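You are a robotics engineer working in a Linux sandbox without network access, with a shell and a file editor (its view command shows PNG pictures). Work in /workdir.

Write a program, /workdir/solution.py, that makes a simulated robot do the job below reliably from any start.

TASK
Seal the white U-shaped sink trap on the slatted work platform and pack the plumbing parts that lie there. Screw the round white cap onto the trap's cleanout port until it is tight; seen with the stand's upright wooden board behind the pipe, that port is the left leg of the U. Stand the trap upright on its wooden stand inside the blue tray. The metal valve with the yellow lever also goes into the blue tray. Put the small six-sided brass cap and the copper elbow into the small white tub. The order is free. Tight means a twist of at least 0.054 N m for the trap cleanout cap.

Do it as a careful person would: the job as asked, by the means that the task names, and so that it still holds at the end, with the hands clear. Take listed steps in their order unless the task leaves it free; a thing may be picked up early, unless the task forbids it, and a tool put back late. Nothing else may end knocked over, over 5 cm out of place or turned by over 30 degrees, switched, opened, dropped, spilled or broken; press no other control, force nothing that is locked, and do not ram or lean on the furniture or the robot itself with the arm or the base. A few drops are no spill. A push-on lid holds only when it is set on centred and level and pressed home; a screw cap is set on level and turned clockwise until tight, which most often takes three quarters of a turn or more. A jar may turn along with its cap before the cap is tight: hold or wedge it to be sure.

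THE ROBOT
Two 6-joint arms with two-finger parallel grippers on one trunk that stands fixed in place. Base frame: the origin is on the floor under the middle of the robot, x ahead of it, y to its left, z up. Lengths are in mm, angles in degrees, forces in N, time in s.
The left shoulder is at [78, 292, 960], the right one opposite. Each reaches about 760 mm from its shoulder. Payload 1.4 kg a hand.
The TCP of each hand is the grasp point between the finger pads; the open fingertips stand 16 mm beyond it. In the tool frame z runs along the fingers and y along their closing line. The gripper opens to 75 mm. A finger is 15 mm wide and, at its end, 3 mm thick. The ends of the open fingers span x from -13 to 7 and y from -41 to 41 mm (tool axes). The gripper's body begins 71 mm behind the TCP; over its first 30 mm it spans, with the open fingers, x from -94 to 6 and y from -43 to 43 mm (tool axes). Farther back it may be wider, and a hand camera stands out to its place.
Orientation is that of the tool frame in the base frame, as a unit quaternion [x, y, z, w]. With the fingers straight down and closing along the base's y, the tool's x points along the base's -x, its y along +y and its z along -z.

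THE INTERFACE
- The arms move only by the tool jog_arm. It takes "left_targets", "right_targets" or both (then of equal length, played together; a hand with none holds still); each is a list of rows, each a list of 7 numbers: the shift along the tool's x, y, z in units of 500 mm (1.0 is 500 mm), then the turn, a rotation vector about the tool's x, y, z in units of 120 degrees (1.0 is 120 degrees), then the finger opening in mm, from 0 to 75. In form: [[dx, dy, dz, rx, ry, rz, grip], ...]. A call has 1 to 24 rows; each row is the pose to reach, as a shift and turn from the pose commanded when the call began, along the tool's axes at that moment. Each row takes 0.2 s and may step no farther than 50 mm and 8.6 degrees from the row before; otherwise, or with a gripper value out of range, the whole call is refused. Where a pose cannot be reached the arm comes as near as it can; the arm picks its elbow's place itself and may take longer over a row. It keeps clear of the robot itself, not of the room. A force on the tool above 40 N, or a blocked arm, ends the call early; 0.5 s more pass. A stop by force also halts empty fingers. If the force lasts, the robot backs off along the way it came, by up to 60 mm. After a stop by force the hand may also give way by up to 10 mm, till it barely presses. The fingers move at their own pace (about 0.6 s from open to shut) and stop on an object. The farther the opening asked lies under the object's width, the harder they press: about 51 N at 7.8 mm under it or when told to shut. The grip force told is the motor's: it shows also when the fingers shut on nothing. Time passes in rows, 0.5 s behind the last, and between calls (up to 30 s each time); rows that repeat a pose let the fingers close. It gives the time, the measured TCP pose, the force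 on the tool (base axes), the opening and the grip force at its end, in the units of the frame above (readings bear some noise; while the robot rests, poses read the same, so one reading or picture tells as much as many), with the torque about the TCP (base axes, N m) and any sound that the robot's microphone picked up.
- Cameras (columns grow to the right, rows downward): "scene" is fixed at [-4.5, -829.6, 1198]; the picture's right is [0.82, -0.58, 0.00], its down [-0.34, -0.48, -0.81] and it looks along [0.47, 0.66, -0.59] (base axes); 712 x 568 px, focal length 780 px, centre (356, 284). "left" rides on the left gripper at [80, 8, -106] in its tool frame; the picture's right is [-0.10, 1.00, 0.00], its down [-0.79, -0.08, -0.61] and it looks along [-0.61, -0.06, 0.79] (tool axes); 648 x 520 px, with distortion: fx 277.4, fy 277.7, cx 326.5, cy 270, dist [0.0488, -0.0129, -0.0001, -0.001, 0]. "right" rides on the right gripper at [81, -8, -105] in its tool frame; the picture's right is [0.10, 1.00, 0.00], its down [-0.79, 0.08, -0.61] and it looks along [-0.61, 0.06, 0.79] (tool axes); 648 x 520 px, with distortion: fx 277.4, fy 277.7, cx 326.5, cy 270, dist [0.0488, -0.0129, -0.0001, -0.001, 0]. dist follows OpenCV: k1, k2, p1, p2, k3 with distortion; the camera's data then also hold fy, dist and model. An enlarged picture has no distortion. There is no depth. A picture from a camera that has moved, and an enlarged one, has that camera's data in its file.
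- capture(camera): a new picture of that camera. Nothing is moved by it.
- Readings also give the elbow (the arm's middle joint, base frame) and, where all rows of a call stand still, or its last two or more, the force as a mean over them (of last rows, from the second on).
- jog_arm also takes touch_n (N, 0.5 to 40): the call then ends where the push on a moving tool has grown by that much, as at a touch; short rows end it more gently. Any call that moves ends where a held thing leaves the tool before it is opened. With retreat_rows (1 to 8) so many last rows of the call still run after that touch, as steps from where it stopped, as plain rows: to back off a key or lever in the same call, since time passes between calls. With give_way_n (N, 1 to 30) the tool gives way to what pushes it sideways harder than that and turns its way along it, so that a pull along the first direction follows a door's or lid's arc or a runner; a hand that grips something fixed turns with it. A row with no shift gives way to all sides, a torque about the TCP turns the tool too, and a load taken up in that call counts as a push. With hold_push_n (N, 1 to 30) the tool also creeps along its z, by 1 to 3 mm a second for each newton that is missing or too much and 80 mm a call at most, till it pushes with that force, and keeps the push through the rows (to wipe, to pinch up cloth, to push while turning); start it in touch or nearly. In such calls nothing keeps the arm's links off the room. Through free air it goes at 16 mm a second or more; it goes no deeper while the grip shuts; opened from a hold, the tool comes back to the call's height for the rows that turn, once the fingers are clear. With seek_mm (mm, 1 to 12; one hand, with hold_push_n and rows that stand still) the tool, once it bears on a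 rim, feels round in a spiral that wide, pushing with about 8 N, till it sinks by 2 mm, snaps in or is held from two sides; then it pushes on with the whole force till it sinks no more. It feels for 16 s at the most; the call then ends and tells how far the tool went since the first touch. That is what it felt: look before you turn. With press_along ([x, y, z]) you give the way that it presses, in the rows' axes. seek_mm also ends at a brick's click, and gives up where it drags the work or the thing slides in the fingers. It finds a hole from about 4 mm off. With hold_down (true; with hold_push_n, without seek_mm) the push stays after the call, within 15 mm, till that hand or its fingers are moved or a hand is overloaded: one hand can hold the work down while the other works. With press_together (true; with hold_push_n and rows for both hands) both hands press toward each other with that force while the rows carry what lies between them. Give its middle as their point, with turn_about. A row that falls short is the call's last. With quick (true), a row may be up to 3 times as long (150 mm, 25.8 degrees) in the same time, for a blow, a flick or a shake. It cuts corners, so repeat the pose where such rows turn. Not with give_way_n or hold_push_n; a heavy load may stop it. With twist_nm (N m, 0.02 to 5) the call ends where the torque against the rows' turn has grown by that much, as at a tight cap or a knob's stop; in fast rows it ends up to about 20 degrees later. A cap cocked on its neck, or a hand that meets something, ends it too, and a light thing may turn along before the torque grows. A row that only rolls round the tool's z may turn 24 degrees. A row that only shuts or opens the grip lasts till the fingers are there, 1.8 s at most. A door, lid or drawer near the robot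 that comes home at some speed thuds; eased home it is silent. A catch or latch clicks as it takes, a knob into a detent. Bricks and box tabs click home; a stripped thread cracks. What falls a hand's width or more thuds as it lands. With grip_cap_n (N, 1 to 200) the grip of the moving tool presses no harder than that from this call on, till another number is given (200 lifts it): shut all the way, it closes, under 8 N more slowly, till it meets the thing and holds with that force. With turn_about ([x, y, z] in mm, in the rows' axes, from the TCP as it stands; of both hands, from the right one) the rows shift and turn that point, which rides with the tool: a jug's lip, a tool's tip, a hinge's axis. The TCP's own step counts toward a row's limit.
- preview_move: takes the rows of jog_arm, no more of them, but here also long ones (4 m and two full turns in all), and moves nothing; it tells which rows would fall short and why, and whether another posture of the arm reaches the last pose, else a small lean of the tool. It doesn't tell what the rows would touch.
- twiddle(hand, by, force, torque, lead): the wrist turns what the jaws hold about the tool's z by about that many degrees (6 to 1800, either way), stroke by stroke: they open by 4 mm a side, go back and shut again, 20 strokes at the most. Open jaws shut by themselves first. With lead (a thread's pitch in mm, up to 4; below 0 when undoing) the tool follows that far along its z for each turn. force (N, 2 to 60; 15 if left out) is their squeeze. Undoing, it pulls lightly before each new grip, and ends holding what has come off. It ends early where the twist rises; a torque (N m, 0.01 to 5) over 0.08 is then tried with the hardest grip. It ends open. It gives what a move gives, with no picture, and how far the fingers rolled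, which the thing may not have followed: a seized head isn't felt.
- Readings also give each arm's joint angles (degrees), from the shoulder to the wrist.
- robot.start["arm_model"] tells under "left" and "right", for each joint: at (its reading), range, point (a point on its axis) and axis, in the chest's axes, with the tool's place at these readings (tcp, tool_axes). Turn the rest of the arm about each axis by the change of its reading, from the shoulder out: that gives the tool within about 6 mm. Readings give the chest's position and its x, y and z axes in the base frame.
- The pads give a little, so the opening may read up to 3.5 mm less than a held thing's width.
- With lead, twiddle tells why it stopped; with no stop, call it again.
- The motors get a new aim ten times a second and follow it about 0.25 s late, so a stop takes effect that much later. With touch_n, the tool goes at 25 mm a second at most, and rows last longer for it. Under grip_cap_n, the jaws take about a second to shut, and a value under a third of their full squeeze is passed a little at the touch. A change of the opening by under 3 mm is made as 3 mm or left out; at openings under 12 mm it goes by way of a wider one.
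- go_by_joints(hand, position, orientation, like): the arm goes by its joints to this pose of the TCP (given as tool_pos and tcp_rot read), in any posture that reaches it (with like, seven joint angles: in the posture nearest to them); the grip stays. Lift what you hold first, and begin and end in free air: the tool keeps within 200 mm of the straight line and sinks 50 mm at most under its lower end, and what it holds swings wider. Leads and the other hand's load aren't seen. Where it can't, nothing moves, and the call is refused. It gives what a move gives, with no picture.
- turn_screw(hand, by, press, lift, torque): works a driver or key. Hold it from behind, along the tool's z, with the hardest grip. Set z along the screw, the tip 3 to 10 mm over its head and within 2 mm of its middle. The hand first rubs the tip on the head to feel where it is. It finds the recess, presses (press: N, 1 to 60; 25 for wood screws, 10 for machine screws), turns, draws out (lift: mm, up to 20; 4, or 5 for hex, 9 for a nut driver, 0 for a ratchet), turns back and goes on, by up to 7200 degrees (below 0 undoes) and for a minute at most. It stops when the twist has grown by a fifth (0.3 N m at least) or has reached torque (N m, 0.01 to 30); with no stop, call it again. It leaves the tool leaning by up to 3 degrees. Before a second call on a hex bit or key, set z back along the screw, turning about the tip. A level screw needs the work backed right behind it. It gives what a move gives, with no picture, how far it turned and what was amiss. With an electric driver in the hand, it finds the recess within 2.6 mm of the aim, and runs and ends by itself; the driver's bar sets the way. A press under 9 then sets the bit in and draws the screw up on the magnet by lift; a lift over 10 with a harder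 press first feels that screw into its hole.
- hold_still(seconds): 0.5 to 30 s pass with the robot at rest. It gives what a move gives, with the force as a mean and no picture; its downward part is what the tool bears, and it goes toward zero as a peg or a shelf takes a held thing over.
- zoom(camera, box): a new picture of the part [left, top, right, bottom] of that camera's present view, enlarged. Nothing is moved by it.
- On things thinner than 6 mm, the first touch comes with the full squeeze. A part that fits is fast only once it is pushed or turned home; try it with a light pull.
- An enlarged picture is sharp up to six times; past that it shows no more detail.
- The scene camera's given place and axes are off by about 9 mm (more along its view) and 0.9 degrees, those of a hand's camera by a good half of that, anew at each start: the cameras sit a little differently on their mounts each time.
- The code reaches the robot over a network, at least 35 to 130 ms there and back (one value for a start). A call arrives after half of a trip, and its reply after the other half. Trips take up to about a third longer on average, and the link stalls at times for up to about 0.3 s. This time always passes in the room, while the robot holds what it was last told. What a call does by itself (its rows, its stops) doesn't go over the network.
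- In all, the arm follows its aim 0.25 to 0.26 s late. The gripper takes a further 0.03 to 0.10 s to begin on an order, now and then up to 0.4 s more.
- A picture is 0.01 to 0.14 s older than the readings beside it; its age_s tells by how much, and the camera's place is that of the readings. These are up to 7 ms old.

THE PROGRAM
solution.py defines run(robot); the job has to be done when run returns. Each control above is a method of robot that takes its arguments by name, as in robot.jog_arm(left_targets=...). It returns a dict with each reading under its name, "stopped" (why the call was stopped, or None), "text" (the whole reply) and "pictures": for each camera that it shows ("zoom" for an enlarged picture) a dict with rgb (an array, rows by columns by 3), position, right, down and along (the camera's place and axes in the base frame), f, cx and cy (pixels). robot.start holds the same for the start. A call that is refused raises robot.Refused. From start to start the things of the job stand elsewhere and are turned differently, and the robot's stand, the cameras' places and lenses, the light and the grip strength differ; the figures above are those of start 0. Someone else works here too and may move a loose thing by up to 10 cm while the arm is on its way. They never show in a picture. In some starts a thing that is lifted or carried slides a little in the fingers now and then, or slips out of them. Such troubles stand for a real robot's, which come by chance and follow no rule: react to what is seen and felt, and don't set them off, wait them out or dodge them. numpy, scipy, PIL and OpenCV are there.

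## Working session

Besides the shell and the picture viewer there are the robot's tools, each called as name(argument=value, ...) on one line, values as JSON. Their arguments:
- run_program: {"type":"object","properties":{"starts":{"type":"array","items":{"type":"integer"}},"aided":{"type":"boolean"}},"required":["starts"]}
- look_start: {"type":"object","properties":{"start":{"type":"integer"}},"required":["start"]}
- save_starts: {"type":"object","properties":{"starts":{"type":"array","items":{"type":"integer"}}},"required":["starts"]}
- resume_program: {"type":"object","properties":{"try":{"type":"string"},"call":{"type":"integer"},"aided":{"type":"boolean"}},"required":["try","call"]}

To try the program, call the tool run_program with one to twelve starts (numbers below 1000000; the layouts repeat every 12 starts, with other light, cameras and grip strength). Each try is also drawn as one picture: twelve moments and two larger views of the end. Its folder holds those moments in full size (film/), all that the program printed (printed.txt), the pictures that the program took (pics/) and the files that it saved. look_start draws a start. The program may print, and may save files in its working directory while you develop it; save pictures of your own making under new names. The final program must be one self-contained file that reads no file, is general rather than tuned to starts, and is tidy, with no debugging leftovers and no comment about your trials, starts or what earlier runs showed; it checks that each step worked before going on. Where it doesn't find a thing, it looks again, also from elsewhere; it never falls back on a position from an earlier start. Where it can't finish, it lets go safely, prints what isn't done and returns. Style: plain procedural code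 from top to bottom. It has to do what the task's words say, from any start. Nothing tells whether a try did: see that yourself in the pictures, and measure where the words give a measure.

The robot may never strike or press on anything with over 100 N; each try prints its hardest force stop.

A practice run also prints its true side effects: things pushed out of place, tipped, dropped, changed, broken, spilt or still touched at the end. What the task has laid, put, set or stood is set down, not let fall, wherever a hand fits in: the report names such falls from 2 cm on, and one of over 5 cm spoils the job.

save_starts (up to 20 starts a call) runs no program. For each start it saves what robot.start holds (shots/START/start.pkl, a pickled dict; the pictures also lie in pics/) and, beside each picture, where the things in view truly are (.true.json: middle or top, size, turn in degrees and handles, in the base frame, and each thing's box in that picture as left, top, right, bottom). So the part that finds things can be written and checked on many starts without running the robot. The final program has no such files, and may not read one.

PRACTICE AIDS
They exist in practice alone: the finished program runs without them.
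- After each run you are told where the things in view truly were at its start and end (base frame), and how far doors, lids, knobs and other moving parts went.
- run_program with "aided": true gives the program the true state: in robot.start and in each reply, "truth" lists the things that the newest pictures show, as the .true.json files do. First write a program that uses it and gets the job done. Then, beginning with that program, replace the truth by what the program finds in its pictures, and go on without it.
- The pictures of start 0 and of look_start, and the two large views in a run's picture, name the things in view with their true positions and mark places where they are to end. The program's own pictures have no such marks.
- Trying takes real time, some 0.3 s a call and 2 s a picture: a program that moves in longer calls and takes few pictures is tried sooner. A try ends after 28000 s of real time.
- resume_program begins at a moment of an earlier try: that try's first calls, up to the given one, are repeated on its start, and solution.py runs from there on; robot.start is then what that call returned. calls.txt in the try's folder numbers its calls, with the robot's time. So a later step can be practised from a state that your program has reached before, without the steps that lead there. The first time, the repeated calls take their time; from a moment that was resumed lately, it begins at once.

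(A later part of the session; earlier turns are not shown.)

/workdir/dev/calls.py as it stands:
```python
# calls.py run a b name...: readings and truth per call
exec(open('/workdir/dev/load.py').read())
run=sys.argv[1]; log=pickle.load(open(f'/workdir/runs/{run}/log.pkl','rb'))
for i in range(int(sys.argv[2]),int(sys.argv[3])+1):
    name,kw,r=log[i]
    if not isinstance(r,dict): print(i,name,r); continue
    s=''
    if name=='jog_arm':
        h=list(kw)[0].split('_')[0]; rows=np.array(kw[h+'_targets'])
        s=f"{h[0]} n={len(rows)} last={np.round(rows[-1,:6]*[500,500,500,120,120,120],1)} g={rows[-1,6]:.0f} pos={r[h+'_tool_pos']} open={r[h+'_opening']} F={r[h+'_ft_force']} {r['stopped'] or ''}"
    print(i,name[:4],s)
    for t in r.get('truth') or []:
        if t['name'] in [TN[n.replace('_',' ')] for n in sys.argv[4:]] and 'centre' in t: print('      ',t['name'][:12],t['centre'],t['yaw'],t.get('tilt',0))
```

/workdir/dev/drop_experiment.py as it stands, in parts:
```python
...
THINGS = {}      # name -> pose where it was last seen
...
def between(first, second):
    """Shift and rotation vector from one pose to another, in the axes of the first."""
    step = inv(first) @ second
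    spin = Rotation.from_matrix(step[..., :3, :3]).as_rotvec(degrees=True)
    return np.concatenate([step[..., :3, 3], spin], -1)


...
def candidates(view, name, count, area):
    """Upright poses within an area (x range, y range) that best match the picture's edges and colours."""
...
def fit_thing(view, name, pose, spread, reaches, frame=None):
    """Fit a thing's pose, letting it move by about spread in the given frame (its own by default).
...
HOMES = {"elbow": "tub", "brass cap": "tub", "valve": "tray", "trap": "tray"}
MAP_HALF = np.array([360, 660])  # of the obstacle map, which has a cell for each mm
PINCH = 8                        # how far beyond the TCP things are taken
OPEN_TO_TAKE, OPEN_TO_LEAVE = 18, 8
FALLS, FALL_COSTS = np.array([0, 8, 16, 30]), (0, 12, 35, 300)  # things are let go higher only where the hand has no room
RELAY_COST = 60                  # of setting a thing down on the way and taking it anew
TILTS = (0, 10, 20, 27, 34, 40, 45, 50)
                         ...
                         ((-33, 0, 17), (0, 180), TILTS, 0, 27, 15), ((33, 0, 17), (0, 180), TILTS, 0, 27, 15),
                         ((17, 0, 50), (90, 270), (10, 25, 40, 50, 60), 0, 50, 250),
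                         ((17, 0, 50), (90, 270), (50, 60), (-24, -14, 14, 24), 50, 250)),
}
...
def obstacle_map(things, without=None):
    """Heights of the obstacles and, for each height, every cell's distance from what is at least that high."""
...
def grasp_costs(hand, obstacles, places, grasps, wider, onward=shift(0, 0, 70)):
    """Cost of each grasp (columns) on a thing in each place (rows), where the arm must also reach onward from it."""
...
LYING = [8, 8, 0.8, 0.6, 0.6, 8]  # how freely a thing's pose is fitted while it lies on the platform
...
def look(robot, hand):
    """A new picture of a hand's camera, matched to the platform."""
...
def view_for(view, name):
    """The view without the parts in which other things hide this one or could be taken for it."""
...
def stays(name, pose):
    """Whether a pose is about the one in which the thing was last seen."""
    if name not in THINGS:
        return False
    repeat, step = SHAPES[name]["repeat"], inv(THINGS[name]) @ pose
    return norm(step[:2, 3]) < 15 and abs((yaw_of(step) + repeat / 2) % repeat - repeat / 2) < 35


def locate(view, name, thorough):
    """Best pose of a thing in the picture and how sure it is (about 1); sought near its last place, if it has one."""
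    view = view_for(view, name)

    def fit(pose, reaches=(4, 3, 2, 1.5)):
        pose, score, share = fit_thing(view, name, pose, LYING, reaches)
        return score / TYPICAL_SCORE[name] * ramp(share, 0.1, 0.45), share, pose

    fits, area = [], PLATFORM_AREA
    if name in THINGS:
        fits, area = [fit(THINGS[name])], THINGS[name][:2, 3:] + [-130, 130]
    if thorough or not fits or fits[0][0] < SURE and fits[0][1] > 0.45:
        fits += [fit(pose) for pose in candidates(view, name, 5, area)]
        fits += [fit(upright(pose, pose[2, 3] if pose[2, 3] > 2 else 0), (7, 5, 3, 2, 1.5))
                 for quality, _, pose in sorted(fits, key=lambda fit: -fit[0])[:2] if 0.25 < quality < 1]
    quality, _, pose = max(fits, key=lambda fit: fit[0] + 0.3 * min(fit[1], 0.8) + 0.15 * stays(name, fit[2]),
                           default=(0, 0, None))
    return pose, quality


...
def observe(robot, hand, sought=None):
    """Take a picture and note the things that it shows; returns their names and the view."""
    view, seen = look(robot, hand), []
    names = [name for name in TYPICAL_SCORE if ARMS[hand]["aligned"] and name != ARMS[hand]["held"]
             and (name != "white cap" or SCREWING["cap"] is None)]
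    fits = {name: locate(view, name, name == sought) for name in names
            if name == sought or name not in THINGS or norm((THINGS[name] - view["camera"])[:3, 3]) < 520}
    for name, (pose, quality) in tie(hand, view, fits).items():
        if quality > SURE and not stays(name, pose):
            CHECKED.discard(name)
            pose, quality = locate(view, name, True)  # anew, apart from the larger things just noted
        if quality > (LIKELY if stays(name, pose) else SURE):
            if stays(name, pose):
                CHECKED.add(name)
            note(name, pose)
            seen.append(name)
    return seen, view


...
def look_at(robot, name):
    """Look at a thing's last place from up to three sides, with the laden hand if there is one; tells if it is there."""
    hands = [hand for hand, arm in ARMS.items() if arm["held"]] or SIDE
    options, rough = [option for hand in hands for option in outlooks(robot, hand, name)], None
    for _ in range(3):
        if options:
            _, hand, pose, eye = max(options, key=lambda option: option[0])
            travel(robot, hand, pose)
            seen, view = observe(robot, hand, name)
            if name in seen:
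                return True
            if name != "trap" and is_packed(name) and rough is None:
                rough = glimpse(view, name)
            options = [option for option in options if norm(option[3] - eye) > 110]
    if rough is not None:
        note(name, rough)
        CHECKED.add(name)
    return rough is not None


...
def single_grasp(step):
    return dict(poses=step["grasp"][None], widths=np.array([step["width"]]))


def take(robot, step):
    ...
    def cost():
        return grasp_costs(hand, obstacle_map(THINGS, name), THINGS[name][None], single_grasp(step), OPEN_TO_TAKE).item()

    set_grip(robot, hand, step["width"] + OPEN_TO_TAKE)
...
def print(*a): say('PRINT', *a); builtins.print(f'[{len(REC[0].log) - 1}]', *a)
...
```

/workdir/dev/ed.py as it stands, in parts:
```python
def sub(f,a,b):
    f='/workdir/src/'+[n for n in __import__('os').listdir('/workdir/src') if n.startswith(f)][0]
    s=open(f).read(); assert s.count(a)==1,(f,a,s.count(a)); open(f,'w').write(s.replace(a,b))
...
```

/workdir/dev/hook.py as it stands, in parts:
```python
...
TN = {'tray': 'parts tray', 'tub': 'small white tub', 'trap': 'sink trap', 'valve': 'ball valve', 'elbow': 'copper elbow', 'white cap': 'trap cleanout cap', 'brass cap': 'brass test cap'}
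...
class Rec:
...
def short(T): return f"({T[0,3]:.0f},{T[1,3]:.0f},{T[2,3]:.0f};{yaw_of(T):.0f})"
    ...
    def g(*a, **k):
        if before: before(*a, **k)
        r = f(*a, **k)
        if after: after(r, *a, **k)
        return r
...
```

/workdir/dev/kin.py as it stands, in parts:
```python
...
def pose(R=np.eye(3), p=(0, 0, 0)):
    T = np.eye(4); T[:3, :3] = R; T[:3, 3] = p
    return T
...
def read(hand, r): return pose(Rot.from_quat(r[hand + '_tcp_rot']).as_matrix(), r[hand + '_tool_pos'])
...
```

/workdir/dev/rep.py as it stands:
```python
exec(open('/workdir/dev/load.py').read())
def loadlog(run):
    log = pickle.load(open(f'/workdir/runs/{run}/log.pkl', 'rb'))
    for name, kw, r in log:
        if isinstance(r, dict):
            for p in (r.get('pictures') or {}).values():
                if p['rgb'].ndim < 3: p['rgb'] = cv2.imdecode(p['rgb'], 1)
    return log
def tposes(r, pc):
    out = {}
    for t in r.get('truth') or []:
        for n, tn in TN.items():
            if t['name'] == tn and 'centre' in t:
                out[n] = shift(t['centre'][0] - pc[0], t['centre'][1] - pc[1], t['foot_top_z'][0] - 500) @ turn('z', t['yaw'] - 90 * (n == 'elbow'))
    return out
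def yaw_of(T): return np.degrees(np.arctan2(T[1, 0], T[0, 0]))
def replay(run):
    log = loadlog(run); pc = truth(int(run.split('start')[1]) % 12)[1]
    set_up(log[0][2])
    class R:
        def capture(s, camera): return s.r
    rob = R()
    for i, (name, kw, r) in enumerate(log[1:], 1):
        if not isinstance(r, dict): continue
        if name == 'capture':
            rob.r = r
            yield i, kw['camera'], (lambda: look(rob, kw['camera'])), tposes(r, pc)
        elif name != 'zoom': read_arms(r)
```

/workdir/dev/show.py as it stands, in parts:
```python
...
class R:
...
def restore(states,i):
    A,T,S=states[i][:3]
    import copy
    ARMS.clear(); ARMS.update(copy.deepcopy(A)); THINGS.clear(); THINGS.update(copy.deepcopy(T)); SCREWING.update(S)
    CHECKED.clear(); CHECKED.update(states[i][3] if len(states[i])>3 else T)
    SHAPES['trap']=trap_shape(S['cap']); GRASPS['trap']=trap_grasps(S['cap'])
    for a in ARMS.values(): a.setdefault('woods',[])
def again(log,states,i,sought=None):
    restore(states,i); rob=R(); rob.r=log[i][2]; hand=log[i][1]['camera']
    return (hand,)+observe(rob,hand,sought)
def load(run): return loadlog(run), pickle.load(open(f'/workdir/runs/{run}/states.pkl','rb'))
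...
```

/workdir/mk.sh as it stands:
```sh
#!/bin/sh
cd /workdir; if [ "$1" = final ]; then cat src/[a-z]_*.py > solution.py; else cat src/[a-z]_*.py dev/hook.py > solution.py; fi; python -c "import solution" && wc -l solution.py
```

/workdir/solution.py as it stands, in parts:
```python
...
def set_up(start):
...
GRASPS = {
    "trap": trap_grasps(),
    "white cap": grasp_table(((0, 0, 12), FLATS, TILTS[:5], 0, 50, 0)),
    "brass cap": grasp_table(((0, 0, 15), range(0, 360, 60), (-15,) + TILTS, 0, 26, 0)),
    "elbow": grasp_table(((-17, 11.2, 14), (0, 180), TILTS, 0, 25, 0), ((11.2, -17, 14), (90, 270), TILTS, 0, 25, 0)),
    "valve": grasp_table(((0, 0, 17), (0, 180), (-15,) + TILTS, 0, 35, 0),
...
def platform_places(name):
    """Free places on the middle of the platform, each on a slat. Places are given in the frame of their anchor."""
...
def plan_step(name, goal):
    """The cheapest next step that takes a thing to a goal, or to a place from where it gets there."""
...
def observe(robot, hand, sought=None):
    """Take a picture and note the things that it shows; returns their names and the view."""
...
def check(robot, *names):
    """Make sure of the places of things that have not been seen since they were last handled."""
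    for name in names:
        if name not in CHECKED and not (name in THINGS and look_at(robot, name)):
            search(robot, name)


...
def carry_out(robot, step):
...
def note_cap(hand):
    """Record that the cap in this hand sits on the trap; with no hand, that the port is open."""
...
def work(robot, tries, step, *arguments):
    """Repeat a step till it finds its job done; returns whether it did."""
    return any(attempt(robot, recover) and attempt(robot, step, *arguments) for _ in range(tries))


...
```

View /workdir/m.png

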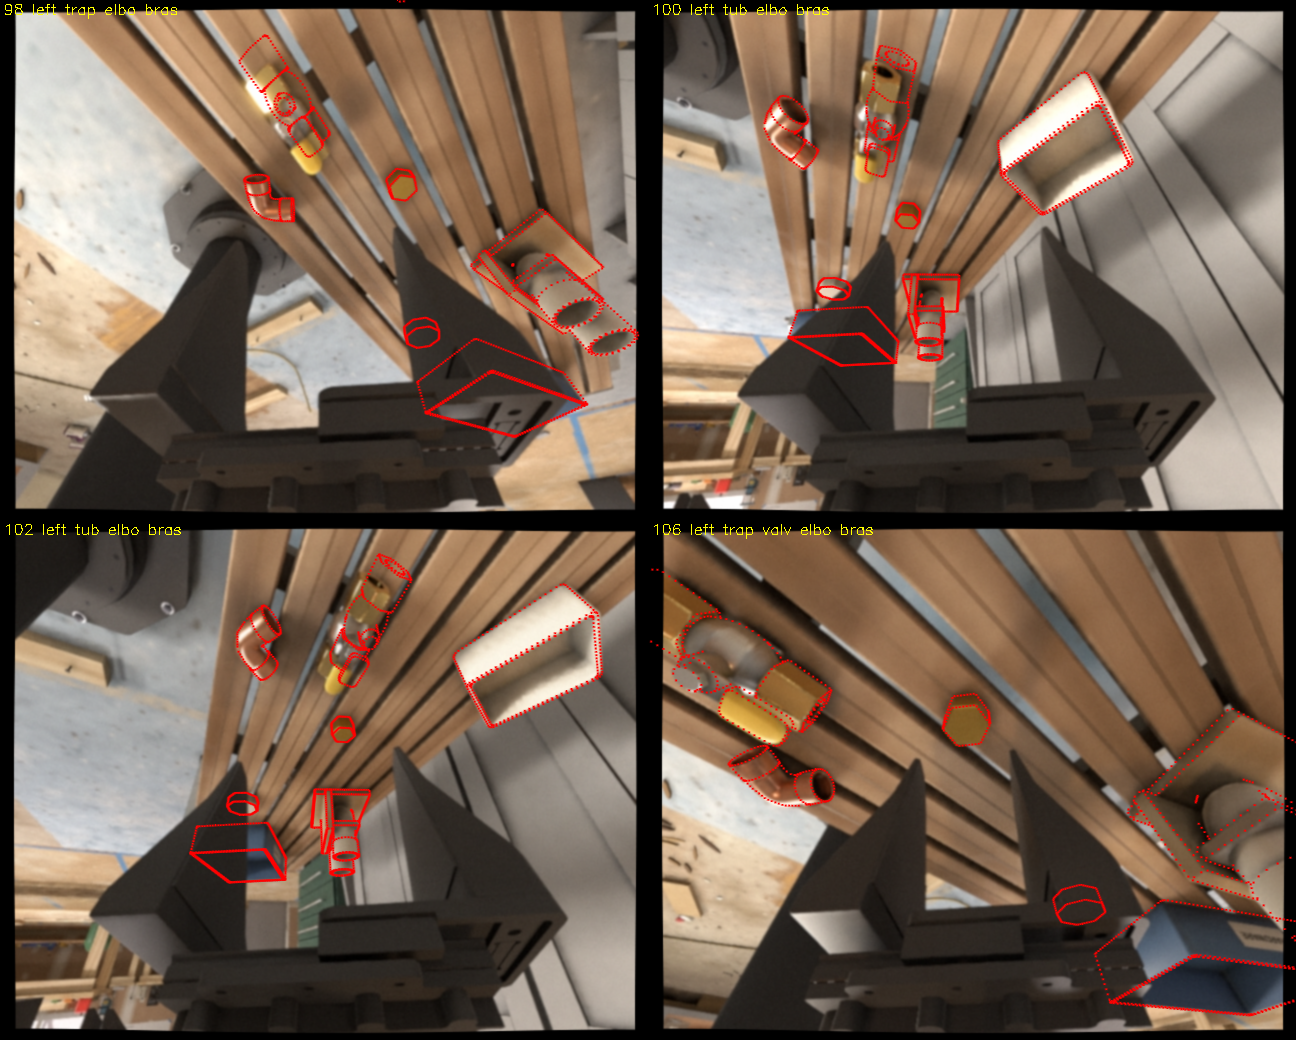

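```bash
cd /workdir; cat > /tmp/q.py <<'E'
import sys
sys.argv=['x']
exec(open('/workdir/dev/show.py').read().split("if __name__")[0])
for run,calls,name in (('025_start53',(98,100,102,106),'valve'),):
    log,states=load(run)
    for i in calls:
        restore(states,i); rob=R(); rob.r=log[i][2]; hand=log[i][1]['camera']
        view=look(rob,hand); pose,q=locate(view,name,True)
        print(i,round(q,2),np.round(between(THINGS[name],pose),1),stays(name,pose), pose[2,3].round(1))
        v=view_for(view,name)
        print('   ',[(np.round(between(THINGS[name],p)[[0,1,5]]).tolist(), round(fit_thing(v,name,p,LYING,(4,3,2,1.5))[1]/0.55,2)) for p in candidates(v,name,5,THINGS[name][:2,3:]+[-130,130])])
E
python /tmp/q.py
```

```text
98 0.84 [14.9 -9.5 -0.  -0.2 -0.1 -0.5] False -0.0
    [([13.0, -7.0, -6.0], np.float32(0.81)), ([16.0, -7.0, 178.0], np.float32(0.51)), ([25.0, -7.0, -13.0], np.float32(0.13)), ([16.0, 5.0, -6.0], np.float32(0.18)), ([13.0, 5.0, 178.0], np.float32(0.32))]
100 0.98 [13.7 -9.  -0.  -0.3 -0.1 -0.1] False -0.0
    [([19.0, -10.0, -174.0], np.float32(0.26)), ([16.0, -7.0, 2.0], np.float32(0.7)), ([10.0, 2.0, -167.0], np.float32(0.28)), ([28.0, -7.0, 2.0], np.float32(0.17)), ([7.0, -10.0, 178.0], np.float32(0.39))]
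102 1.02 [14.6 -9.7 -0.2 -0.1 -0.  -2.1] False -0.2
    [([22.0, -7.0, 178.0], np.float32(0.25)), ([16.0, -10.0, -6.0], np.float32(0.94)), ([91.0, 20.0, -152.0], np.float32(0.25)), ([91.0, 20.0, 31.0], np.float32(0.3)), ([28.0, -4.0, 9.0], np.float32(0.15))]
106 1.02 [14.5 -8.6 -0.2 -0.3 -0.1  0.8] False -0.2
    [([16.0, -7.0, 2.0], np.float32(0.94)), ([16.0, -10.0, 163.0], np.float32(0.31)), ([13.0, -16.0, -28.0], np.float32(0.18)), ([19.0, 2.0, 171.0], np.float32(0.19)), ([16.0, -4.0, -28.0], np.float32(0.19))]
```

```bash
cd /workdir; cat > /tmp/q.py <<'E'
import sys
sys.argv=['x']
exec(open('/workdir/dev/show.py').read().split("if __name__")[0])
loc0=locate
def locate(view,name,thorough):
    p,q=loc0(view,name,thorough)
    if name=='valve': print('  locate',thorough,round(q,2),np.round(between(THINGS[name],p),1),stays(name,p))
    return p,q
import solution
for run,calls,name in (('025_start53',(98,100,102,106),'valve'),):
    log,states=load(run)
    for i in calls:
        observe.__globals__['locate']=locate
        print(i,again(log,states,i,'valve')[1])
E
python /tmp/q.py; grep -n "^9[89]\|^10[0-6]" runs/025_start53/notes.txt | cut -c1-250 | head
```

```text
  locate True 0.84 [14.9 -9.5 -0.  -0.2 -0.1 -0.5] False
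98 ['trap', 'elbow', 'brass cap']
  locate True 0.98 [13.7 -9.  -0.  -0.3 -0.1 -0.1] False
  locate True 0.75 [16.9 -9.2  0.1 -0.4 -0.1  0.3] False
100 ['tub', 'elbow', 'brass cap']
  locate True 1.02 [14.6 -9.7 -0.2 -0.1 -0.  -2.1] False
  locate True 0.75 [17.2 -6.9 -0.1  0.1  0.1  2.5] False
102 ['tub', 'elbow', 'brass cap']
  locate True 1.02 [14.5 -8.6 -0.2 -0.3 -0.1  0.8] False
  locate True 1.01 [14.6 -8.5 -0.2 -0.3 -0.1  1. ] False
106 ['trap', 'valve', 'elbow', 'brass cap']
```

```bash
cd /workdir; cat dev/ed.py; awk 'length>120 {print FILENAME":"FNR": "length}' src/*.py; python -m pyflakes solution.py 2>&1 | head; python -m pycodestyle --version 2>&1 | head -1; cat dev/hook.py
```

```text
def sub(f,a,b):
    f='/workdir/src/'+[n for n in __import__('os').listdir('/workdir/src') if n.startswith(f)][0]
    s=open(f).read(); assert s.count(a)==1,(f,a,s.count(a)); open(f,'w').write(s.replace(a,b))
def func(f,name,text):
    import re
    f='/workdir/src/'+[n for n in __import__('os').listdir('/workdir/src') if n.startswith(f)][0]
    s=open(f).read(); m=re.search(r'^def '+name+r'\(.*?(?=\n\n\n|\Z)',s,re.S|re.M); assert m,name
    open(f,'w').write(s[:m.start()]+text.strip('\n')+('\n' if m.end()==len(s) else '')+s[m.end():])
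src/d_plan.py:9: 122
src/f_task.py:88: 121
src/f_task.py:146: 121
python3.13: No module named pyflakes
python3.13: No module named pycodestyle


# ---- dev hook
import pickle, time, traceback, builtins, copy
np.set_printoptions(precision=1, suppress=True, linewidth=200)
TN = {'tray': 'parts tray', 'tub': 'small white tub', 'trap': 'sink trap', 'valve': 'ball valve', 'elbow': 'copper elbow', 'white cap': 'trap cleanout cap', 'brass cap': 'brass test cap'}
LIMIT = 1000; NOTES = []; REC = [None]
def say(*a): NOTES.append(f"[{len(REC[0].log) - 1} {REC[0].t:.0f}s] " + ' '.join(map(str, a)))
def print(*a): say('PRINT', *a); builtins.print(f'[{len(REC[0].log) - 1}]', *a)
class Rec:
    def __init__(s, robot):
        s.r = robot; s.start = robot.start; s.Refused = robot.Refused; s.log = [('start', {}, robot.start)]; s.truth = robot.start.get('truth'); s.t = 0; s.states = {}
    def __getattr__(s, name):
        def call(**kw):
            if s.t > LIMIT: raise TimeoutError('dev limit')
            if name == 'capture': s.states[len(s.log)] = copy.deepcopy((ARMS, THINGS, SCREWING, CHECKED))
            try: r = getattr(s.r, name)(**kw)
            except s.r.Refused as e:
                s.log.append((name, kw, str(e))); say('REFUSED', e); raise
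            q = dict(r); s.t = r.get('time_s') or s.t
            if r.get('pictures'): q['pictures'] = {k: dict(p, rgb=cv2.imencode('.png', p['rgb'])[1]) for k, p in r['pictures'].items()}
            s.log.append((name, kw, q)); s.truth = r.get('truth') or s.truth
            ex = {k: v for k, v in r.items() if not (k.startswith(('left_', 'right_', 'chest')) or k in ('text', 'pictures', 'truth', 'time_s')) and v and 'allow' not in k}
            if ex: say('EXTRA', ex)
            return r
        return call
def short(T): return f"({T[0,3]:.0f},{T[1,3]:.0f},{T[2,3]:.0f};{yaw_of(T):.0f})"
QS = {}
def wrap(fn, before=None, after=None):
    f = globals()[fn]
    def g(*a, **k):
        if before: before(*a, **k)
        r = f(*a, **k)
        if after: after(r, *a, **k)
        return r
    globals()[fn] = g
def _obs(r, robot, hand, sought=None):
    say('look', hand[0], short(tool_pose(hand)), '' if r[1]['aligned'] else 'NOT-ALIGNED', sought or '', '|', *[f"{n[:5]}{'' if n in r[0] else '?'}={q:.2f}{short(p) if n == sought or m > 12 else ''}" for n, (p, q, m) in QS.items() if q > 0.3]); QS.clear()
wrap('locate', after=lambda r, view, name, *a: QS.update({name: (*r, norm((r[0] - THINGS[name])[:2, 3]) if name in THINGS and r[0] is not None else 99)}))
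wrap('observe', lambda *a: QS.clear(), _obs)
wrap('take', lambda robot, s: say('TAKE', s['name'], s['hand'], 'w', s['width'], 'tilt', round(np.degrees(np.arccos(min(1, -s['grasp'][2, 2])))), 'cost', round(s.get('cost', 0)), '->', s.get('goal', {}).get('anchor')),
     lambda r, robot, s: say('held', ARMS[s['hand']]['opening'], ARMS[s['hand']]['squeeze'], (inv(s['grasp']) @ inv(ARMS[s['hand']]['hold']))[:3, 3]))
wrap('bring_over', after=lambda r, robot, s: say('place', short(r), short(inv(THINGS.get(s['goal']['anchor'], np.eye(4))) @ r)))
wrap('let_go', lambda robot, h: say('LET GO', ARMS[h]['held'], short(tool_pose(h) @ ARMS[h]['hold']) if ARMS[h]['held'] else '', ARMS[h]['opening']))
wrap('cap_offset', after=lambda r, robot, h: say('   offset', r, 'turned', round(SCREWING['turned']), 'trap', short(THINGS['trap']), 'hold', ARMS[h]['hold'][:3, 3]))
wrap('glimpse', after=lambda r, view, n: say('glimpse', n, r is not None and short(r)))
_fs = follow_slide
def follow_slide(hand, view):
    h = ARMS[hand]['hold']; _fs(hand, view)
    if h is not ARMS[hand]['hold']: say('SLID', ARMS[hand]['held'], (ARMS[hand]['hold'] - h)[:3, 3], between(h, ARMS[hand]['hold'])[3:])
_run = run
def run(robot):
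    rec = REC[0] = Rec(robot); NOTES.clear(); t0 = time.time()
    try: _run(rec)
    except TimeoutError: print('DEV LIMIT')
    except Exception: print(traceback.format_exc())
    builtins.print('turned', round(SCREWING['turned']), 'tight', SCREWING['tight'], 'real', round(time.time() - t0), 'cpu', round(time.process_time()))
    pickle.dump(rec.log, open('log.pkl', 'wb')); pickle.dump(rec.states, open('states.pkl', 'wb')); open('notes.txt', 'w').write('\n'.join(NOTES) + '\n')
```

```bash
cd /workdir; python - <<'E'
exec(open('dev/ed.py').read())
sub('e','''def locate(view, name, thorough):
    """Best pose of a thing in the picture and how sure it is (about 1); sought near its last place, if it has one."""''',
'''def locate(view, name, thorough, hints=()):
    """Best pose of a thing in the picture and how sure it is (about 1); sought near its last place, if it has one."""''')
sub('e','''for pose in candidates(view, name, 5, area)]''','''for pose in [*hints, *candidates(view, name, 5, area)]]''')
sub('e','''pose, quality = locate(view, name, True)  # anew''','''pose, quality = locate(view, name, True, [pose])  # anew''')
sub('d','''FALLS, FALL_COSTS = np.array([0, 8, 16, 30]), (0, 12, 35, 300)  # things are let go higher only where the hand has no room
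RELAY_COST = 60 ''','''FALLS = np.array([0, 8, 16, 30])  # things are let go above the floor only where the hand has no room
FALL_COSTS = (0, 12, 35, 300)
RELAY_COST = 60 ''')
sub('d','''MAP_HALF = np.array([360, 660])  # of the obstacle map, which has a cell for each mm
PINCH = 8                        # how far''','''MAP_HALF = np.array([360, 660])   # of the obstacle map, which has a cell for each mm
PINCH = 8                         # how far''')
sub('d','''RELAY_COST = 60                  # of''','''RELAY_COST = 60                   # of''')
sub('f','''"""Look at a thing's last place from up to three sides, with the laden hand if there is one; tells if it is there."""''',
'''"""Whether a thing shows near its last place from one of three sides; a laden hand does the looking itself."""''')
sub('f','''        return grasp_costs(hand, obstacle_map(THINGS, name), THINGS[name][None], single_grasp(step), OPEN_TO_TAKE).item()
''','''        obstacles = obstacle_map(THINGS, name)
        return grasp_costs(hand, obstacles, THINGS[name][None], single_grasp(step), OPEN_TO_TAKE).item()
''')
E
./mk.sh; awk 'length>120 {print FILENAME":"FNR": "length}' src/*.py; sed -i 's/def locate(view,name,thorough):/def locate(view,name,thorough,h=()):/; s/loc0(view,name,thorough)/loc0(view,name,thorough,h)/' /tmp/q.py; python /tmp/q.py
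```

```text
1666 solution.py
  locate True 0.84 [14.9 -9.5 -0.  -0.2 -0.1 -0.5] False
98 ['trap', 'elbow', 'brass cap']
  locate True 0.98 [13.7 -9.  -0.  -0.3 -0.1 -0.1] False
  locate True 0.97 [12.1 -8.9  0.3 -0.1  0.  -0.8] True
100 ['tub', 'valve', 'elbow', 'brass cap']
  locate True 1.02 [14.6 -9.7 -0.2 -0.1 -0.  -2.1] False
  locate True 1.02 [14.1 -9.8 -0.4 -0.2 -0.1 -2.4] False
102 ['tub', 'valve', 'elbow', 'brass cap']
  locate True 1.02 [14.5 -8.6 -0.2 -0.3 -0.1  0.8] False
  locate True 1.02 [14.6 -8.8 -0.4 -0.7 -0.2  0.8] False
106 ['trap', 'valve', 'elbow', 'brass cap']
```

```bash
cd /workdir; cat > /tmp/exp_lean.py <<'E'
def tr(robot,name):
    t=[t for t in robot.truth or [] if t['name']==TN[name] and 'centre' in t]
    return t and (t[0]['centre'],t[0]['yaw'],t[0].get('tilt',0))
def run(robot):
    set_up(robot.start); note_cap(None); work(robot,2,survey)
    G=GRASPS['valve']; lean=abs(G['poses'][:,1,2])>0.01; base=G['costs'].copy()
    P=G['poses']; leaning=abs(P[:,2,1])>0.05
    T=GRASPS['trap']; tb=T['costs'].copy()
    for name,mask,b in (('valve',leaning&(G['widths']==35),base),('valve',leaning&(G['widths']==50),base),('trap',tb>140,tb),('valve',leaning&(G['widths']==35),base)):
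        def cycle(robot):
            check(robot,name); GRASPS[name]['costs']=np.where(mask,0.,np.inf)
            goal=platform_places(name); goal['costs']=goal['costs']+0.2*norm(goal['places'][:,:2,3]-THINGS[name][:2,3],axis=1)
            step=plan_step(name,goal); g=step['grasp']
            before=tr(robot,name)
            carry_out(robot,step); est=short(THINGS[name]); check(robot,name)
            print('LEAN',name,step['width'],'lean',round(np.degrees(np.arcsin(g[2,1]))),'cost',round(step['cost']),'released',est,'seen',short(THINGS[name]),before,tr(robot,name))
            return True
        work(robot,1,cycle)
    work(robot,1,withdraw)
E
cat src/[a-z]_*.py /tmp/exp_lean.py dev/hook.py > /tmp/s.py; python - <<'E'
s=open('/tmp/s.py').read(); open('/workdir/solution.py','w').write(s)
E
python -c "import solution"
```

```text
(no output)
```

run_program(starts=[4,7,18,19,30], aided=true)

```text
start 4: the program ran to its end; ended at 274 s after 107 calls; force stops 0; side effects: none; picture: runs/026_start4/film.png
truly, at the start (base frame, mm): sink trap middle [499.0, -101.0, 565.0], turned -102.0 degrees; parts tray top [425.0, -307.0, 503.0], turned 3.0 degrees; brass test cap middle [508.0, 75.0, 510.0], turned 35.0 degrees; small white tub middle [556.0, 376.0, 525.0], turned -149.0 degrees; copper elbow middle [443.0, 380.0, 512.0], turned 140.0 degrees; ball valve middle [639.0, 58.0, 522.0], turned 179.0 degrees; parts tray middle [425.0, -307.0, 530.0], turned 3.0 degrees; trap cleanout cap middle [420.0, 30.0, 509.0], turned 0.0 degrees; ball valve lever middle [624.0, 58.0, 548.0], turned to -0.0 degrees (shut 90.0, open 0.0); work platform middle [503.0, -51.0, 460.0], turned 90.0 degrees
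truly, at the end (base frame, mm): sink trap middle [503.0, -82.0, 565.0], turned -112.0 degrees; parts tray top [425.0, -307.0, 503.0], turned 3.0 degrees; brass test cap middle [508.0, 75.0, 510.0], turned 35.0 degrees; small white tub middle [556.0, 376.0, 525.0], turned -149.0 degrees; copper elbow middle [443.0, 380.0, 512.0], turned 140.0 degrees; ball valve middle [653.0, 57.0, 516.0], turned 160.0 degrees; parts tray middle [425.0, -307.0, 530.0], turned 3.0 degrees
truly, parts that move: ball valve lever turns from 90 (shut) to 0 (open) degrees: -0 at the start, -0 to -0 on the way, 0 at the end; inner pantry tall right door turns from 0 (shut) to 95 (open) degrees: 0 at the start, 0 to 0 on the way, 0 at the end
[23] Trouble: no arm can take the valve to its place
[32] Trouble: the fingers have not got hold of the valve
[57] LEAN trap 42 lean 0 cost 2 released (0,-27,0;-112) seen (1,-26,0;-112) ([499.0, -101.0, 565.0], -102.0, 0) ([503.0, -82.0, 565.0], -112.0, 0)
[106] Trouble: the valve is not found
turned 0 tight False real 312 cpu 48

start 7: the program ran to its end; ended at 185 s after 82 calls; force stops 0; side effects: none; picture: runs/026_start7/film.png
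truly, at the start (base frame, mm): sink trap middle [463.0, -151.0, 565.0], turned -106.0 degrees; parts tray top [644.0, -340.0, 503.0], turned 179.0 degrees; brass test cap middle [511.0, 80.0, 510.0], turned 71.0 degrees; small white tub middle [631.0, 307.0, 525.0], turned 31.0 degrees; copper elbow middle [485.0, 183.0, 512.0], turned 54.0 degrees; ball valve middle [663.0, 61.0, 522.0], turned -121.0 degrees; parts tray middle [644.0, -340.0, 530.0], turned 179.0 degrees; trap cleanout cap middle [470.0, -20.0, 509.0], turned 0.0 degrees; ball valve lever middle [655.0, 48.0, 548.0], turned to 0.0 degrees (shut 90.0, open 0.0); work platform middle [553.0, -101.0, 460.0], turned 90.0 degrees
truly, at the end (base frame, mm): sink trap middle [502.0, -197.0, 565.0], turned 22.0 degrees; parts tray top [644.0, -340.0, 503.0], turned 179.0 degrees; brass test cap middle [511.0, 80.0, 510.0], turned 71.0 degrees; small white tub middle [631.0, 307.0, 525.0], turned 31.0 degrees; copper elbow middle [485.0, 183.0, 512.0], turned 54.0 degrees; ball valve middle [641.0, 63.0, 522.0], turned -175.0 degrees; parts tray middle [644.0, -340.0, 530.0], turned 179.0 degrees
truly, parts that move: ball valve lever turns from 90 (shut) to 0 (open) degrees: 0 at the start, 0 to 0.2 on the way, 0.2 at the end; inner pantry tall right door turns from 0 (shut) to 95 (open) degrees: 0 at the start, 0 to 0 on the way, 0 at the end; inner pantry tall left door turns from 0 (shut) to 95 (open) degrees: 0 at the start, 0 to 0 on the way, 0 at the end
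[24] Trouble: no arm can take the valve to its place
[37] Trouble: the fingers have not got hold of the valve
[70] LEAN trap 42 lean 0 cost 8 released (-50,-83,0;22) seen (-50,-84,0;22) ([463.0, -151.0, 565.0], -106.0, 0) ([502.0, -197.0, 565.0], 22.0, 0)
[79] Trouble: the valve is not where it was
turned 0 tight False real 245 cpu 35

start 18: the program ran to its end; ended at 98 s after 44 calls; force stops 0; side effects: none; picture: runs/026_start18/film.png
truly, at the start (base frame, mm): sink trap middle [514.0, -152.0, 565.0], turned 117.0 degrees; parts tray top [518.0, -398.0, 503.0], turned 172.0 degrees; brass test cap middle [510.0, 91.0, 510.0], turned 110.0 degrees; small white tub middle [526.0, 272.0, 525.0], turned 33.0 degrees; copper elbow middle [371.0, 230.0, 512.0], turned -153.0 degrees; ball valve middle [634.0, 32.0, 522.0], turned -2.0 degrees; parts tray middle [518.0, -398.0, 530.0], turned 172.0 degrees; trap cleanout cap middle [420.0, 30.0, 509.0], turned 0.0 degrees; work platform middle [503.0, -51.0, 460.0], turned 90.0 degrees; ball valve lever middle [649.0, 31.0, 548.0], turned to 0.0 degrees (shut 90.0, open 0.0)
truly, at the end (base frame, mm): sink trap middle [454.0, -164.0, 565.0], turned 112.0 degrees; parts tray top [518.0, -398.0, 503.0], turned 172.0 degrees; brass test cap middle [510.0, 91.0, 510.0], turned 110.0 degrees; small white tub middle [526.0, 272.0, 525.0], turned 33.0 degrees; copper elbow middle [371.0, 230.0, 512.0], turned -153.0 degrees; ball valve middle [634.0, 32.0, 522.0], turned -2.0 degrees; parts tray middle [518.0, -398.0, 530.0], turned 172.0 degrees
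truly, parts that move: ball valve lever turns from 90 (shut) to 0 (open) degrees: 0 at the start, 0 to 0 on the way, 0 at the end
[18] Trouble: no arm can take the valve to its place
[21] Trouble: no arm can take the valve to its place
[43] LEAN trap 42 lean 0 cost 3 released (-47,-114,0;112) seen (-48,-113,0;112) ([442.0, -172.0, 565.0], 120.0, 0) ([454.0, -164.0, 565.0], 112.0, 0)
[43] Trouble: no arm can take the valve to its place
turned 0 tight False real 149 cpu 23

start 19: the program ran to its end; ended at 177 s after 73 calls; force stops 0; side effects: none; picture: runs/026_start19/film.png
truly, at the start (base frame, mm): sink trap middle [463.0, -151.0, 565.0], turned -106.0 degrees; parts tray top [644.0, -340.0, 503.0], turned 179.0 degrees; brass test cap middle [511.0, 80.0, 510.0], turned 71.0 degrees; small white tub middle [631.0, 307.0, 525.0], turned 31.0 degrees; copper elbow middle [485.0, 183.0, 512.0], turned 54.0 degrees; ball valve middle [663.0, 61.0, 522.0], turned -121.0 degrees; parts tray middle [644.0, -340.0, 530.0], turned 179.0 degrees; trap cleanout cap middle [470.0, -20.0, 509.0], turned 0.0 degrees; ball valve lever middle [655.0, 48.0, 548.0], turned to 0.0 degrees (shut 90.0, open 0.0); work platform middle [553.0, -101.0, 460.0], turned 90.0 degrees
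truly, at the end (base frame, mm): sink trap middle [567.0, -102.0, 565.0], turned 19.0 degrees; parts tray top [644.0, -340.0, 503.0], turned 179.0 degrees; brass test cap middle [511.0, 80.0, 510.0], turned 71.0 degrees; small white tub middle [631.0, 307.0, 525.0], turned 31.0 degrees; copper elbow middle [485.0, 183.0, 512.0], turned 54.0 degrees; ball valve middle [647.0, 54.0, 522.0], turned 161.0 degrees; parts tray middle [644.0, -340.0, 530.0], turned 179.0 degrees
truly, parts that move: ball valve lever turns from 90 (shut) to 0 (open) degrees: 0 at the start, 0 to 0 on the way, 0 at the end; inner pantry tall right door turns from 0 (shut) to 95 (open) degrees: 0 at the start, 0 to 0 on the way, 0 at the end; inner pantry tall left door turns from 0 (shut) to 95 (open) degrees: 0 at the start, 0 to 0 on the way, 0 at the end
[28] Trouble: no arm can take the valve to its place
[41] Trouble: the fingers have not got hold of the valve
[69] LEAN trap 42 lean 0 cost 8 released (-50,-28,0;22) seen (14,16,0;19) ([463.0, -151.0, 565.0], -106.0, 0) ([567.0, -102.0, 565.0], 19.0, 0)
[71] Trouble: no arm can take the valve to its place
turned 0 tight False real 224 cpu 30

start 30: the program ran to its end; ended at 136 s after 57 calls; force stops 0; side effects: none; picture: runs/026_start30/film.png
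truly, at the start (base frame, mm): sink trap middle [514.0, -152.0, 565.0], turned 117.0 degrees; parts tray top [518.0, -398.0, 503.0], turned 172.0 degrees; brass test cap middle [510.0, 91.0, 510.0], turned 110.0 degrees; small white tub middle [526.0, 272.0, 525.0], turned 33.0 degrees; copper elbow middle [371.0, 230.0, 512.0], turned -153.0 degrees; ball valve middle [634.0, 32.0, 522.0], turned -2.0 degrees; parts tray middle [518.0, -398.0, 530.0], turned 172.0 degrees; trap cleanout cap middle [420.0, 30.0, 509.0], turned 0.0 degrees; ball valve lever middle [649.0, 31.0, 548.0], turned to 0.0 degrees (shut 90.0, open 0.0); work platform middle [503.0, -51.0, 460.0], turned 90.0 degrees
truly, at the end (base frame, mm): sink trap middle [506.0, -167.0, 565.0], turned 112.0 degrees; parts tray top [518.0, -398.0, 503.0], turned 172.0 degrees; brass test cap middle [510.0, 91.0, 510.0], turned 110.0 degrees; small white tub middle [526.0, 272.0, 525.0], turned 33.0 degrees; copper elbow middle [371.0, 230.0, 512.0], turned -153.0 degrees; ball valve middle [634.0, 32.0, 522.0], turned -2.0 degrees; parts tray middle [518.0, -398.0, 530.0], turned 172.0 degrees
truly, parts that move: ball valve lever turns from 90 (shut) to 0 (open) degrees: 0 at the start, 0 to 0 on the way, 0 at the end; inner pantry tall right door turns from 0 (shut) to 95 (open) degrees: 0 at the start, 0 to 0 on the way, 0 at the end; inner pantry tall left door turns from 0 (shut) to 95 (open) degrees: 0 at the start, 0 to 0 on the way, 0 at the end
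[23] Trouble: the valve has to be taken another way
[26] Trouble: no arm can take the valve to its place
[48] LEAN trap 42 lean 0 cost 3 released (5,-115,0;112) seen (5,-115,0;112) ([514.0, -152.0, 565.0], 117.0, 0) ([506.0, -167.0, 565.0], 112.0, 0)
[54] Trouble: the valve has to be taken another way
turned 0 tight False real 155 cpu 25
```

```bash
cd /workdir; ./mk.sh; cat dev/reach.py; grep -h "TAKE valve" runs/01[7-9]_*/notes.txt runs/02[0-4]_*/notes.txt | awk '{print $6,$7,$9}' | sort | uniq -c; grep -l "TAKE valve .* w 50" runs/*/notes.txt; grep -A6 "TAKE valve" runs/026_start4/notes.txt | head -24 | cut -c1-200
```

```text
1666 solution.py
exec(open('/workdir/dev/load.py').read())
set_up(start(0)); note_cap(None)
for h in SIDE: ARMS[h]['calibration'][:3]=arm_base(h)[:3,3]-[553,-51,500]
ob=obstacle_map({})
for name,(tx,ty) in (('valve',(663,61)),('elbow',(600,200)),('brass cap',(600,200)),('trap',(600,106)),('white cap',(500,0))):
    u=unit(np.array([tx-78,ty-292.])); ds=np.arange(480,721,5); out=[]
    for yaw in range(0,min(SHAPES[name]['repeat'],360),15):
        pl=shift(*((np.array([78,292])+ds[:,None]*u-[553,-51]).T),0)@turn('z',yaw+np.degrees(np.arctan2(u[1],u[0])))
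        c=grasp_costs('left',ob,pl,GRASPS[name],OPEN_TO_TAKE)+GRASPS[name]['costs']
        ok=np.isfinite(c).any(1); easy=(c<200).any(1)
        out.append(f"{yaw}:{ds[easy].max(initial=0)}/{ds[ok].max(initial=0)}")
    print(name,*out)
for s in range(12):
    tr,pc=truth(s); print(s,*[f"{n[:5]} {min(norm(P[:2,3]+pc[:2]-[78,292*k]) for k in (1,-1)):.0f}" for n,P in tr.items()])
      2 w 27 27
      2 w 27 34
      4 w 27 40
      8 w 27 45
      6 w 35 0
      2 w 35 10
      3 w 35 20
      4 w 35 27
      4 w 35 34
      7 w 35 40
      3 w 35 45
      1 w 50 55
      1 w 50 60
runs/016_start19/notes.txt
runs/017_start31/notes.txt
runs/018_start43/notes.txt
runs/026_start19/notes.txt
runs/026_start4/notes.txt
runs/026_start7/notes.txt
[25 58s] TAKE valve left w 50 tilt 63 cost 12 -> None
[29 67s] look l (114,122,107;90) NOT-ALIGNED valve | trap=0.87 valve=1.31(138,115,-0;-180)
[32 73s] PRINT Trouble: the fingers have not got hold of the valve
[32 73s] LET GO None  0.0
[37 84s] look l (-3,6,199;150)  trap | tray=0.95 trap=1.02(-3,-45,0;-102) valve?=0.45
[37 84s] TAKE trap right w 42 tilt 40 cost 2 -> None
[43 101s] look r (-8,-41,178;-147)  trap | trap=1.01(-3,-44,1;-102) white=1.05 valve?=0.41(142,152,-0;45) brass=1.07
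```

```bash
cd /workdir; python dev/calls.py 026_start4 28 34 valve | cut -c1-180; python dev/calls.py 026_start7 33 39 valve | cut -c1-180; python dev/calls.py 026_start19 38 43 valve | cut -c1-180
```

```text
28 jog_ l n=7 last=[ 92.7 -24.4  41.6   0.5   0.6  -0.7] g=68 pos=[613.7, 61.2, 608.5] open=67.9 F=[-4.7, 1.6, 4.6] 
       ball valve [639.0, 58.0, 522.0] 179.0 0
29 capt 
       ball valve [639.0, 58.0, 522.0] 179.0 0
30 jog_ l n=4 last=[16.7 -3.5 12.  -1.2  0.5 -0.3] g=68 pos=[616.4, 59.3, 590.4] open=67.9 F=[-4.5, 1.9, 3.9] 
       ball valve [639.0, 58.0, 522.0] 179.0 0
31 jog_ l n=9 last=[34.2 -5.8 12.2 -0.1  0.4 -0.6] g=68 pos=[617.2, 61.8, 554.2] open=67.9 F=[-6.0, 1.1, 4.8] 
       ball valve [639.0, 58.0, 522.0] 179.0 0
32 jog_ l n=3 last=[-0.  0.  0.  0. -0. -0.] g=0 pos=[617.4, 63.5, 553.1] open=0.0 F=[-3.0, 0.8, 3.5] 
       ball valve [653.0, 57.0, 516.0] 160.0 105
33 jog_ l n=3 last=[-0.  0.  0.  0. -0. -0.] g=9 pos=[617.7, 63.4, 553.6] open=10.1 F=[-0.3, 0.5, 0.4] 
       ball valve [653.0, 57.0, 516.0] 160.0 105
34 jog_ l n=9 last=[-71.   22.7 -34.1  -0.9  -0.3   0.3] g=9 pos=[617.4, 65.1, 620.2] open=10.1 F=[2.2, -0.2, -3.7] 
       ball valve [653.0, 57.0, 516.0] 160.0 105
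33 jog_ l n=5 last=[-11.5 -38.7  10.3  -0.    0.6   0.1] g=68 pos=[650.9, 44.6, 609.4] open=68.0 F=[-11.7, 5.9, 7.3] 
       ball valve [663.0, 61.0, 522.0] -121.0 0
34 capt 
       ball valve [663.0, 61.0, 522.0] -121.0 0
35 jog_ l n=4 last=[16.7 -3.6 11.8  0.9  0.1  0. ] g=68 pos=[649.4, 43.9, 589.2] open=68.0 F=[-6.0, 2.9, 2.5] 
       ball valve [663.0, 61.0, 522.0] -121.0 0
36 jog_ l n=8 last=[27.5 -0.9 21.3 -0.7  0.   0.6] g=68 pos=[649.3, 44.1, 554.0] open=68.0 F=[-5.0, 1.6, 5.0] 
       ball valve [663.0, 61.0, 522.0] -121.0 0
37 jog_ l n=3 last=[-0. -0.  0. -0. -0.  0.] g=0 pos=[651.5, 49.1, 554.1] open=0.0 F=[1.8, 0.5, 0.3] 
       ball valve [641.0, 63.0, 522.0] -175.0 0
38 jog_ l n=3 last=[-0. -0.  0. -0. -0.  0.] g=9 pos=[650.9, 48.1, 554.0] open=10.0 F=[0.2, -0.6, 1.3] 
       ball valve [641.0, 63.0, 522.0] -175.0 0
39 jog_ l n=9 last=[-69.6  14.6 -45.5  -0.6  -1.5  -0. ] g=9 pos=[650.6, 50.7, 621.1] open=10.0 F=[7.9, -2.9, -5.5] 
       ball valve [641.0, 63.0, 522.0] -175.0 0
38 capt 
       ball valve [663.0, 61.0, 522.0] -121.0 0
39 jog_ l n=4 last=[15.1  6.8 14.6 -0.8  0.6  0.3] g=68 pos=[650.8, 45.3, 591.9] open=68.0 F=[-6.2, 2.5, 5.2] 
       ball valve [663.0, 61.0, 522.0] -121.0 0
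40 jog_ l n=9 last=[27.7 -5.9 20.6  0.7  0.   0. ] g=68 pos=[651.4, 45.5, 556.0] open=68.0 F=[1.1, -1.0, -0.2] 
       ball valve [663.0, 61.0, 522.0] -121.0 0
41 jog_ l n=3 last=[-0. -0.  0.  0. -0. -0.] g=0 pos=[652.5, 48.1, 555.4] open=9.0 F=[-3.7, 1.5, 3.3] 
       ball valve [647.0, 54.0, 523.0] 162.0 2
42 jog_ l n=3 last=[-0. -0.  0.  0. -0. -0.] g=18 pos=[649.7, 48.9, 551.2] open=18.0 F=[1.6, -0.5, -0.8] 
       ball valve [647.0, 54.0, 522.0] 161.0 0
43 jog_ l n=9 last=[-66.6  11.  -43.6  -0.1  -1.5  -0. ] g=18 pos=[649.5, 50.1, 616.9] open=18.0 F=[3.8, -2.2, -3.6] 
       ball valve [647.0, 54.0, 522.0] 161.0 0
```

```bash
cd /workdir; python - <<'E'
exec(open('dev/ed.py').read())
sub('d','''(10, 25, 40, 50, 60), 0, 50, 250),
                         ((17, 0, 50), (90, 270), (50, 60), (-24, -14, 14, 24), 50, 250)),''','''(10, 25, 40, 50, 60), 0, 50, 250)),''')
E
./mk.sh; for r in 016_start19 017_start31 018_start43; do grep -A9 "TAKE valve .* w 50" runs/$r/notes.txt | cut -c1-150; echo; done; python dev/reach.py 2>&1 | cut -c1-420
```

```text
1665 solution.py
[73 154s] TAKE valve left w 50 tilt 55 cost 491 -> None
[77 174s] look l (92,178,109;152)  valve | tray=0.71 valve=1.21(111,187,-1;-121)
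[81 181s] held 49.3 58.6 [-0.5  0.   0.3]
[86 189s] look l (-114,216,80;135)   | trap=0.97 white?=0.54
[86 189s] place (-97,224,0;-135) (-97,224,0;-135)
[88 193s] LET GO valve (-95,223,0;-135) 49.3
[94 204s] look l (-149,249,198;153)  valve | tray?=0.40 trap=0.96 tub=1.07 white=1.00 valve=1.16(-94,225,-0;-135) elbow=0.76 brass=1.06
[94 204s] TAKE valve right w 35 tilt 40 cost 167 -> tray
[100 231s] look r (-99,219,77;-135)  valve | tub=0.85(64,418,-0;27) valve?=0.68(-96,209,-0;-133)
[100 231s] PRINT Trouble: the valve is not where it was

[65 138s] TAKE valve left w 50 tilt 60 cost 479 -> None
[69 156s] look l (93,159,108;148)  valve | tray=0.73(101,-239,-0;0) valve=1.26(111,165,-1;-121)
[72 162s] held 49.0 58.1 [ 0.5  0.  -0. ]
[76 169s] look l (-117,170,84;113)   | trap=0.87
[76 169s] place (-97,168,0;-158) (-97,168,0;-158)
[78 172s] LET GO valve (-90,165,5;-158) 46.1
[84 184s] look l (-143,194,198;150)  valve | trap=0.92 tub=0.88 white=0.91 valve=1.16(-93,162,-0;-159) brass=1.00
[84 184s] TAKE valve right w 35 tilt 27 cost 158 -> tray
[90 209s] look r (-101,158,78;-159)  valve | white=1.07 valve=1.24(-93,164,-1;-160)
[94 216s] held 33.2 58.2 [-0.7  0.   0.5]

[59 130s] TAKE valve left w 50 tilt 55 cost 490 -> None
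[64 153s] look l (91,169,109;148)  valve | tray=0.76 valve=1.20(111,176,-1;-120)
[67 159s] held 49.0 58.4 [ 0.5  0.  -0.7]
[72 167s] look l (-115,191,79;135)   | trap=0.93 white?=0.36
[72 167s] place (-97,196,0;-135) (-97,196,0;-135)
[74 171s] LET GO valve (-97,195,0;-135) 49.0
[79 180s] look l (-98,195,198;150)  valve | trap=0.98 tub?=0.39 white=1.02 valve=1.33(-96,196,-0;-135)
[82 191s] look r (-0,-227,199;180)  tray | tray=0.91(93,-221,0;-0)
[82 191s] TAKE valve right w 35 tilt 27 cost 141 -> tray
[86 211s] look r (-98,192,81;-135)  valve | tub=0.81 white=0.85 valve=1.35(-95,196,-1;-136)

valve 0:645/645 15:635/635 30:620/620 45:600/600 60:580/610 75:550/630 90:515/645 105:550/645 120:580/630 135:600/610 150:620/620 165:640/640 180:645/645 195:635/635 210:620/620 225:600/610 240:580/630 255:550/645 270:515/645 285:550/630 300:580/610 315:600/600 330:620/620 345:640/640
elbow 0:625/625 15:625/625 30:610/610 45:585/585 60:570/570 75:585/585 90:590/590 105:590/590 120:585/585 135:565/565 150:585/585 165:590/590 180:590/590 195:585/585 210:570/570 225:585/585 240:610/610 255:625/625 270:625/625 285:615/615 300:595/595 315:570/570 330:600/600 345:620/620
brass cap 0:610/610 15:605/605 30:590/590 45:605/605
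trap 0:630/630 15:635/635 30:650/650 45:660/660 60:655/655 75:640/640 90:615/615 105:630/635 120:645/645 135:645/650 150:640/640 165:625/625 180:615/615 195:625/625 210:640/640 225:645/650 240:645/645 255:630/635 270:615/615 285:640/640 300:655/655 315:660/660 330:650/650 345:635/635
white cap 0:560/560 15:570/570 30:570/570
0 tray 513 tub 559 trap 417 valve 514 elbow 328 white 431 brass 286
1 tray 506 tub 518 trap 498 valve 544 elbow 396 white 431 brass 406
2 tray 401 tub 517 trap 565 valve 476 elbow 371 white 402 brass 475
3 tray 482 tub 487 trap 419 valve 524 elbow 292 white 402 brass 364
4 tray 347 tub 485 trap 462 valve 608 elbow 375 white 431 brass 482
5 tray 396 tub 541 trap 549 valve 485 elbow 324 white 431 brass 349
6 tray 453 tub 448 trap 458 valve 614 elbow 299 white 431 brass 476
7 tray 568 tub 553 trap 410 valve 629 elbow 421 white 477 brass 482
8 tray 485 tub 477 trap 483 valve 539 elbow 375 white 402 brass 300
9 tray 381 tub 420 trap 510 valve 454 elbow 348 white 437 brass 411
10 tray 460 tub 335 trap 472 valve 525 elbow 349 white 399 brass 246
11 tray 403 tub 268 trap 354 valve 491 elbow 271 white 392 brass 282
```

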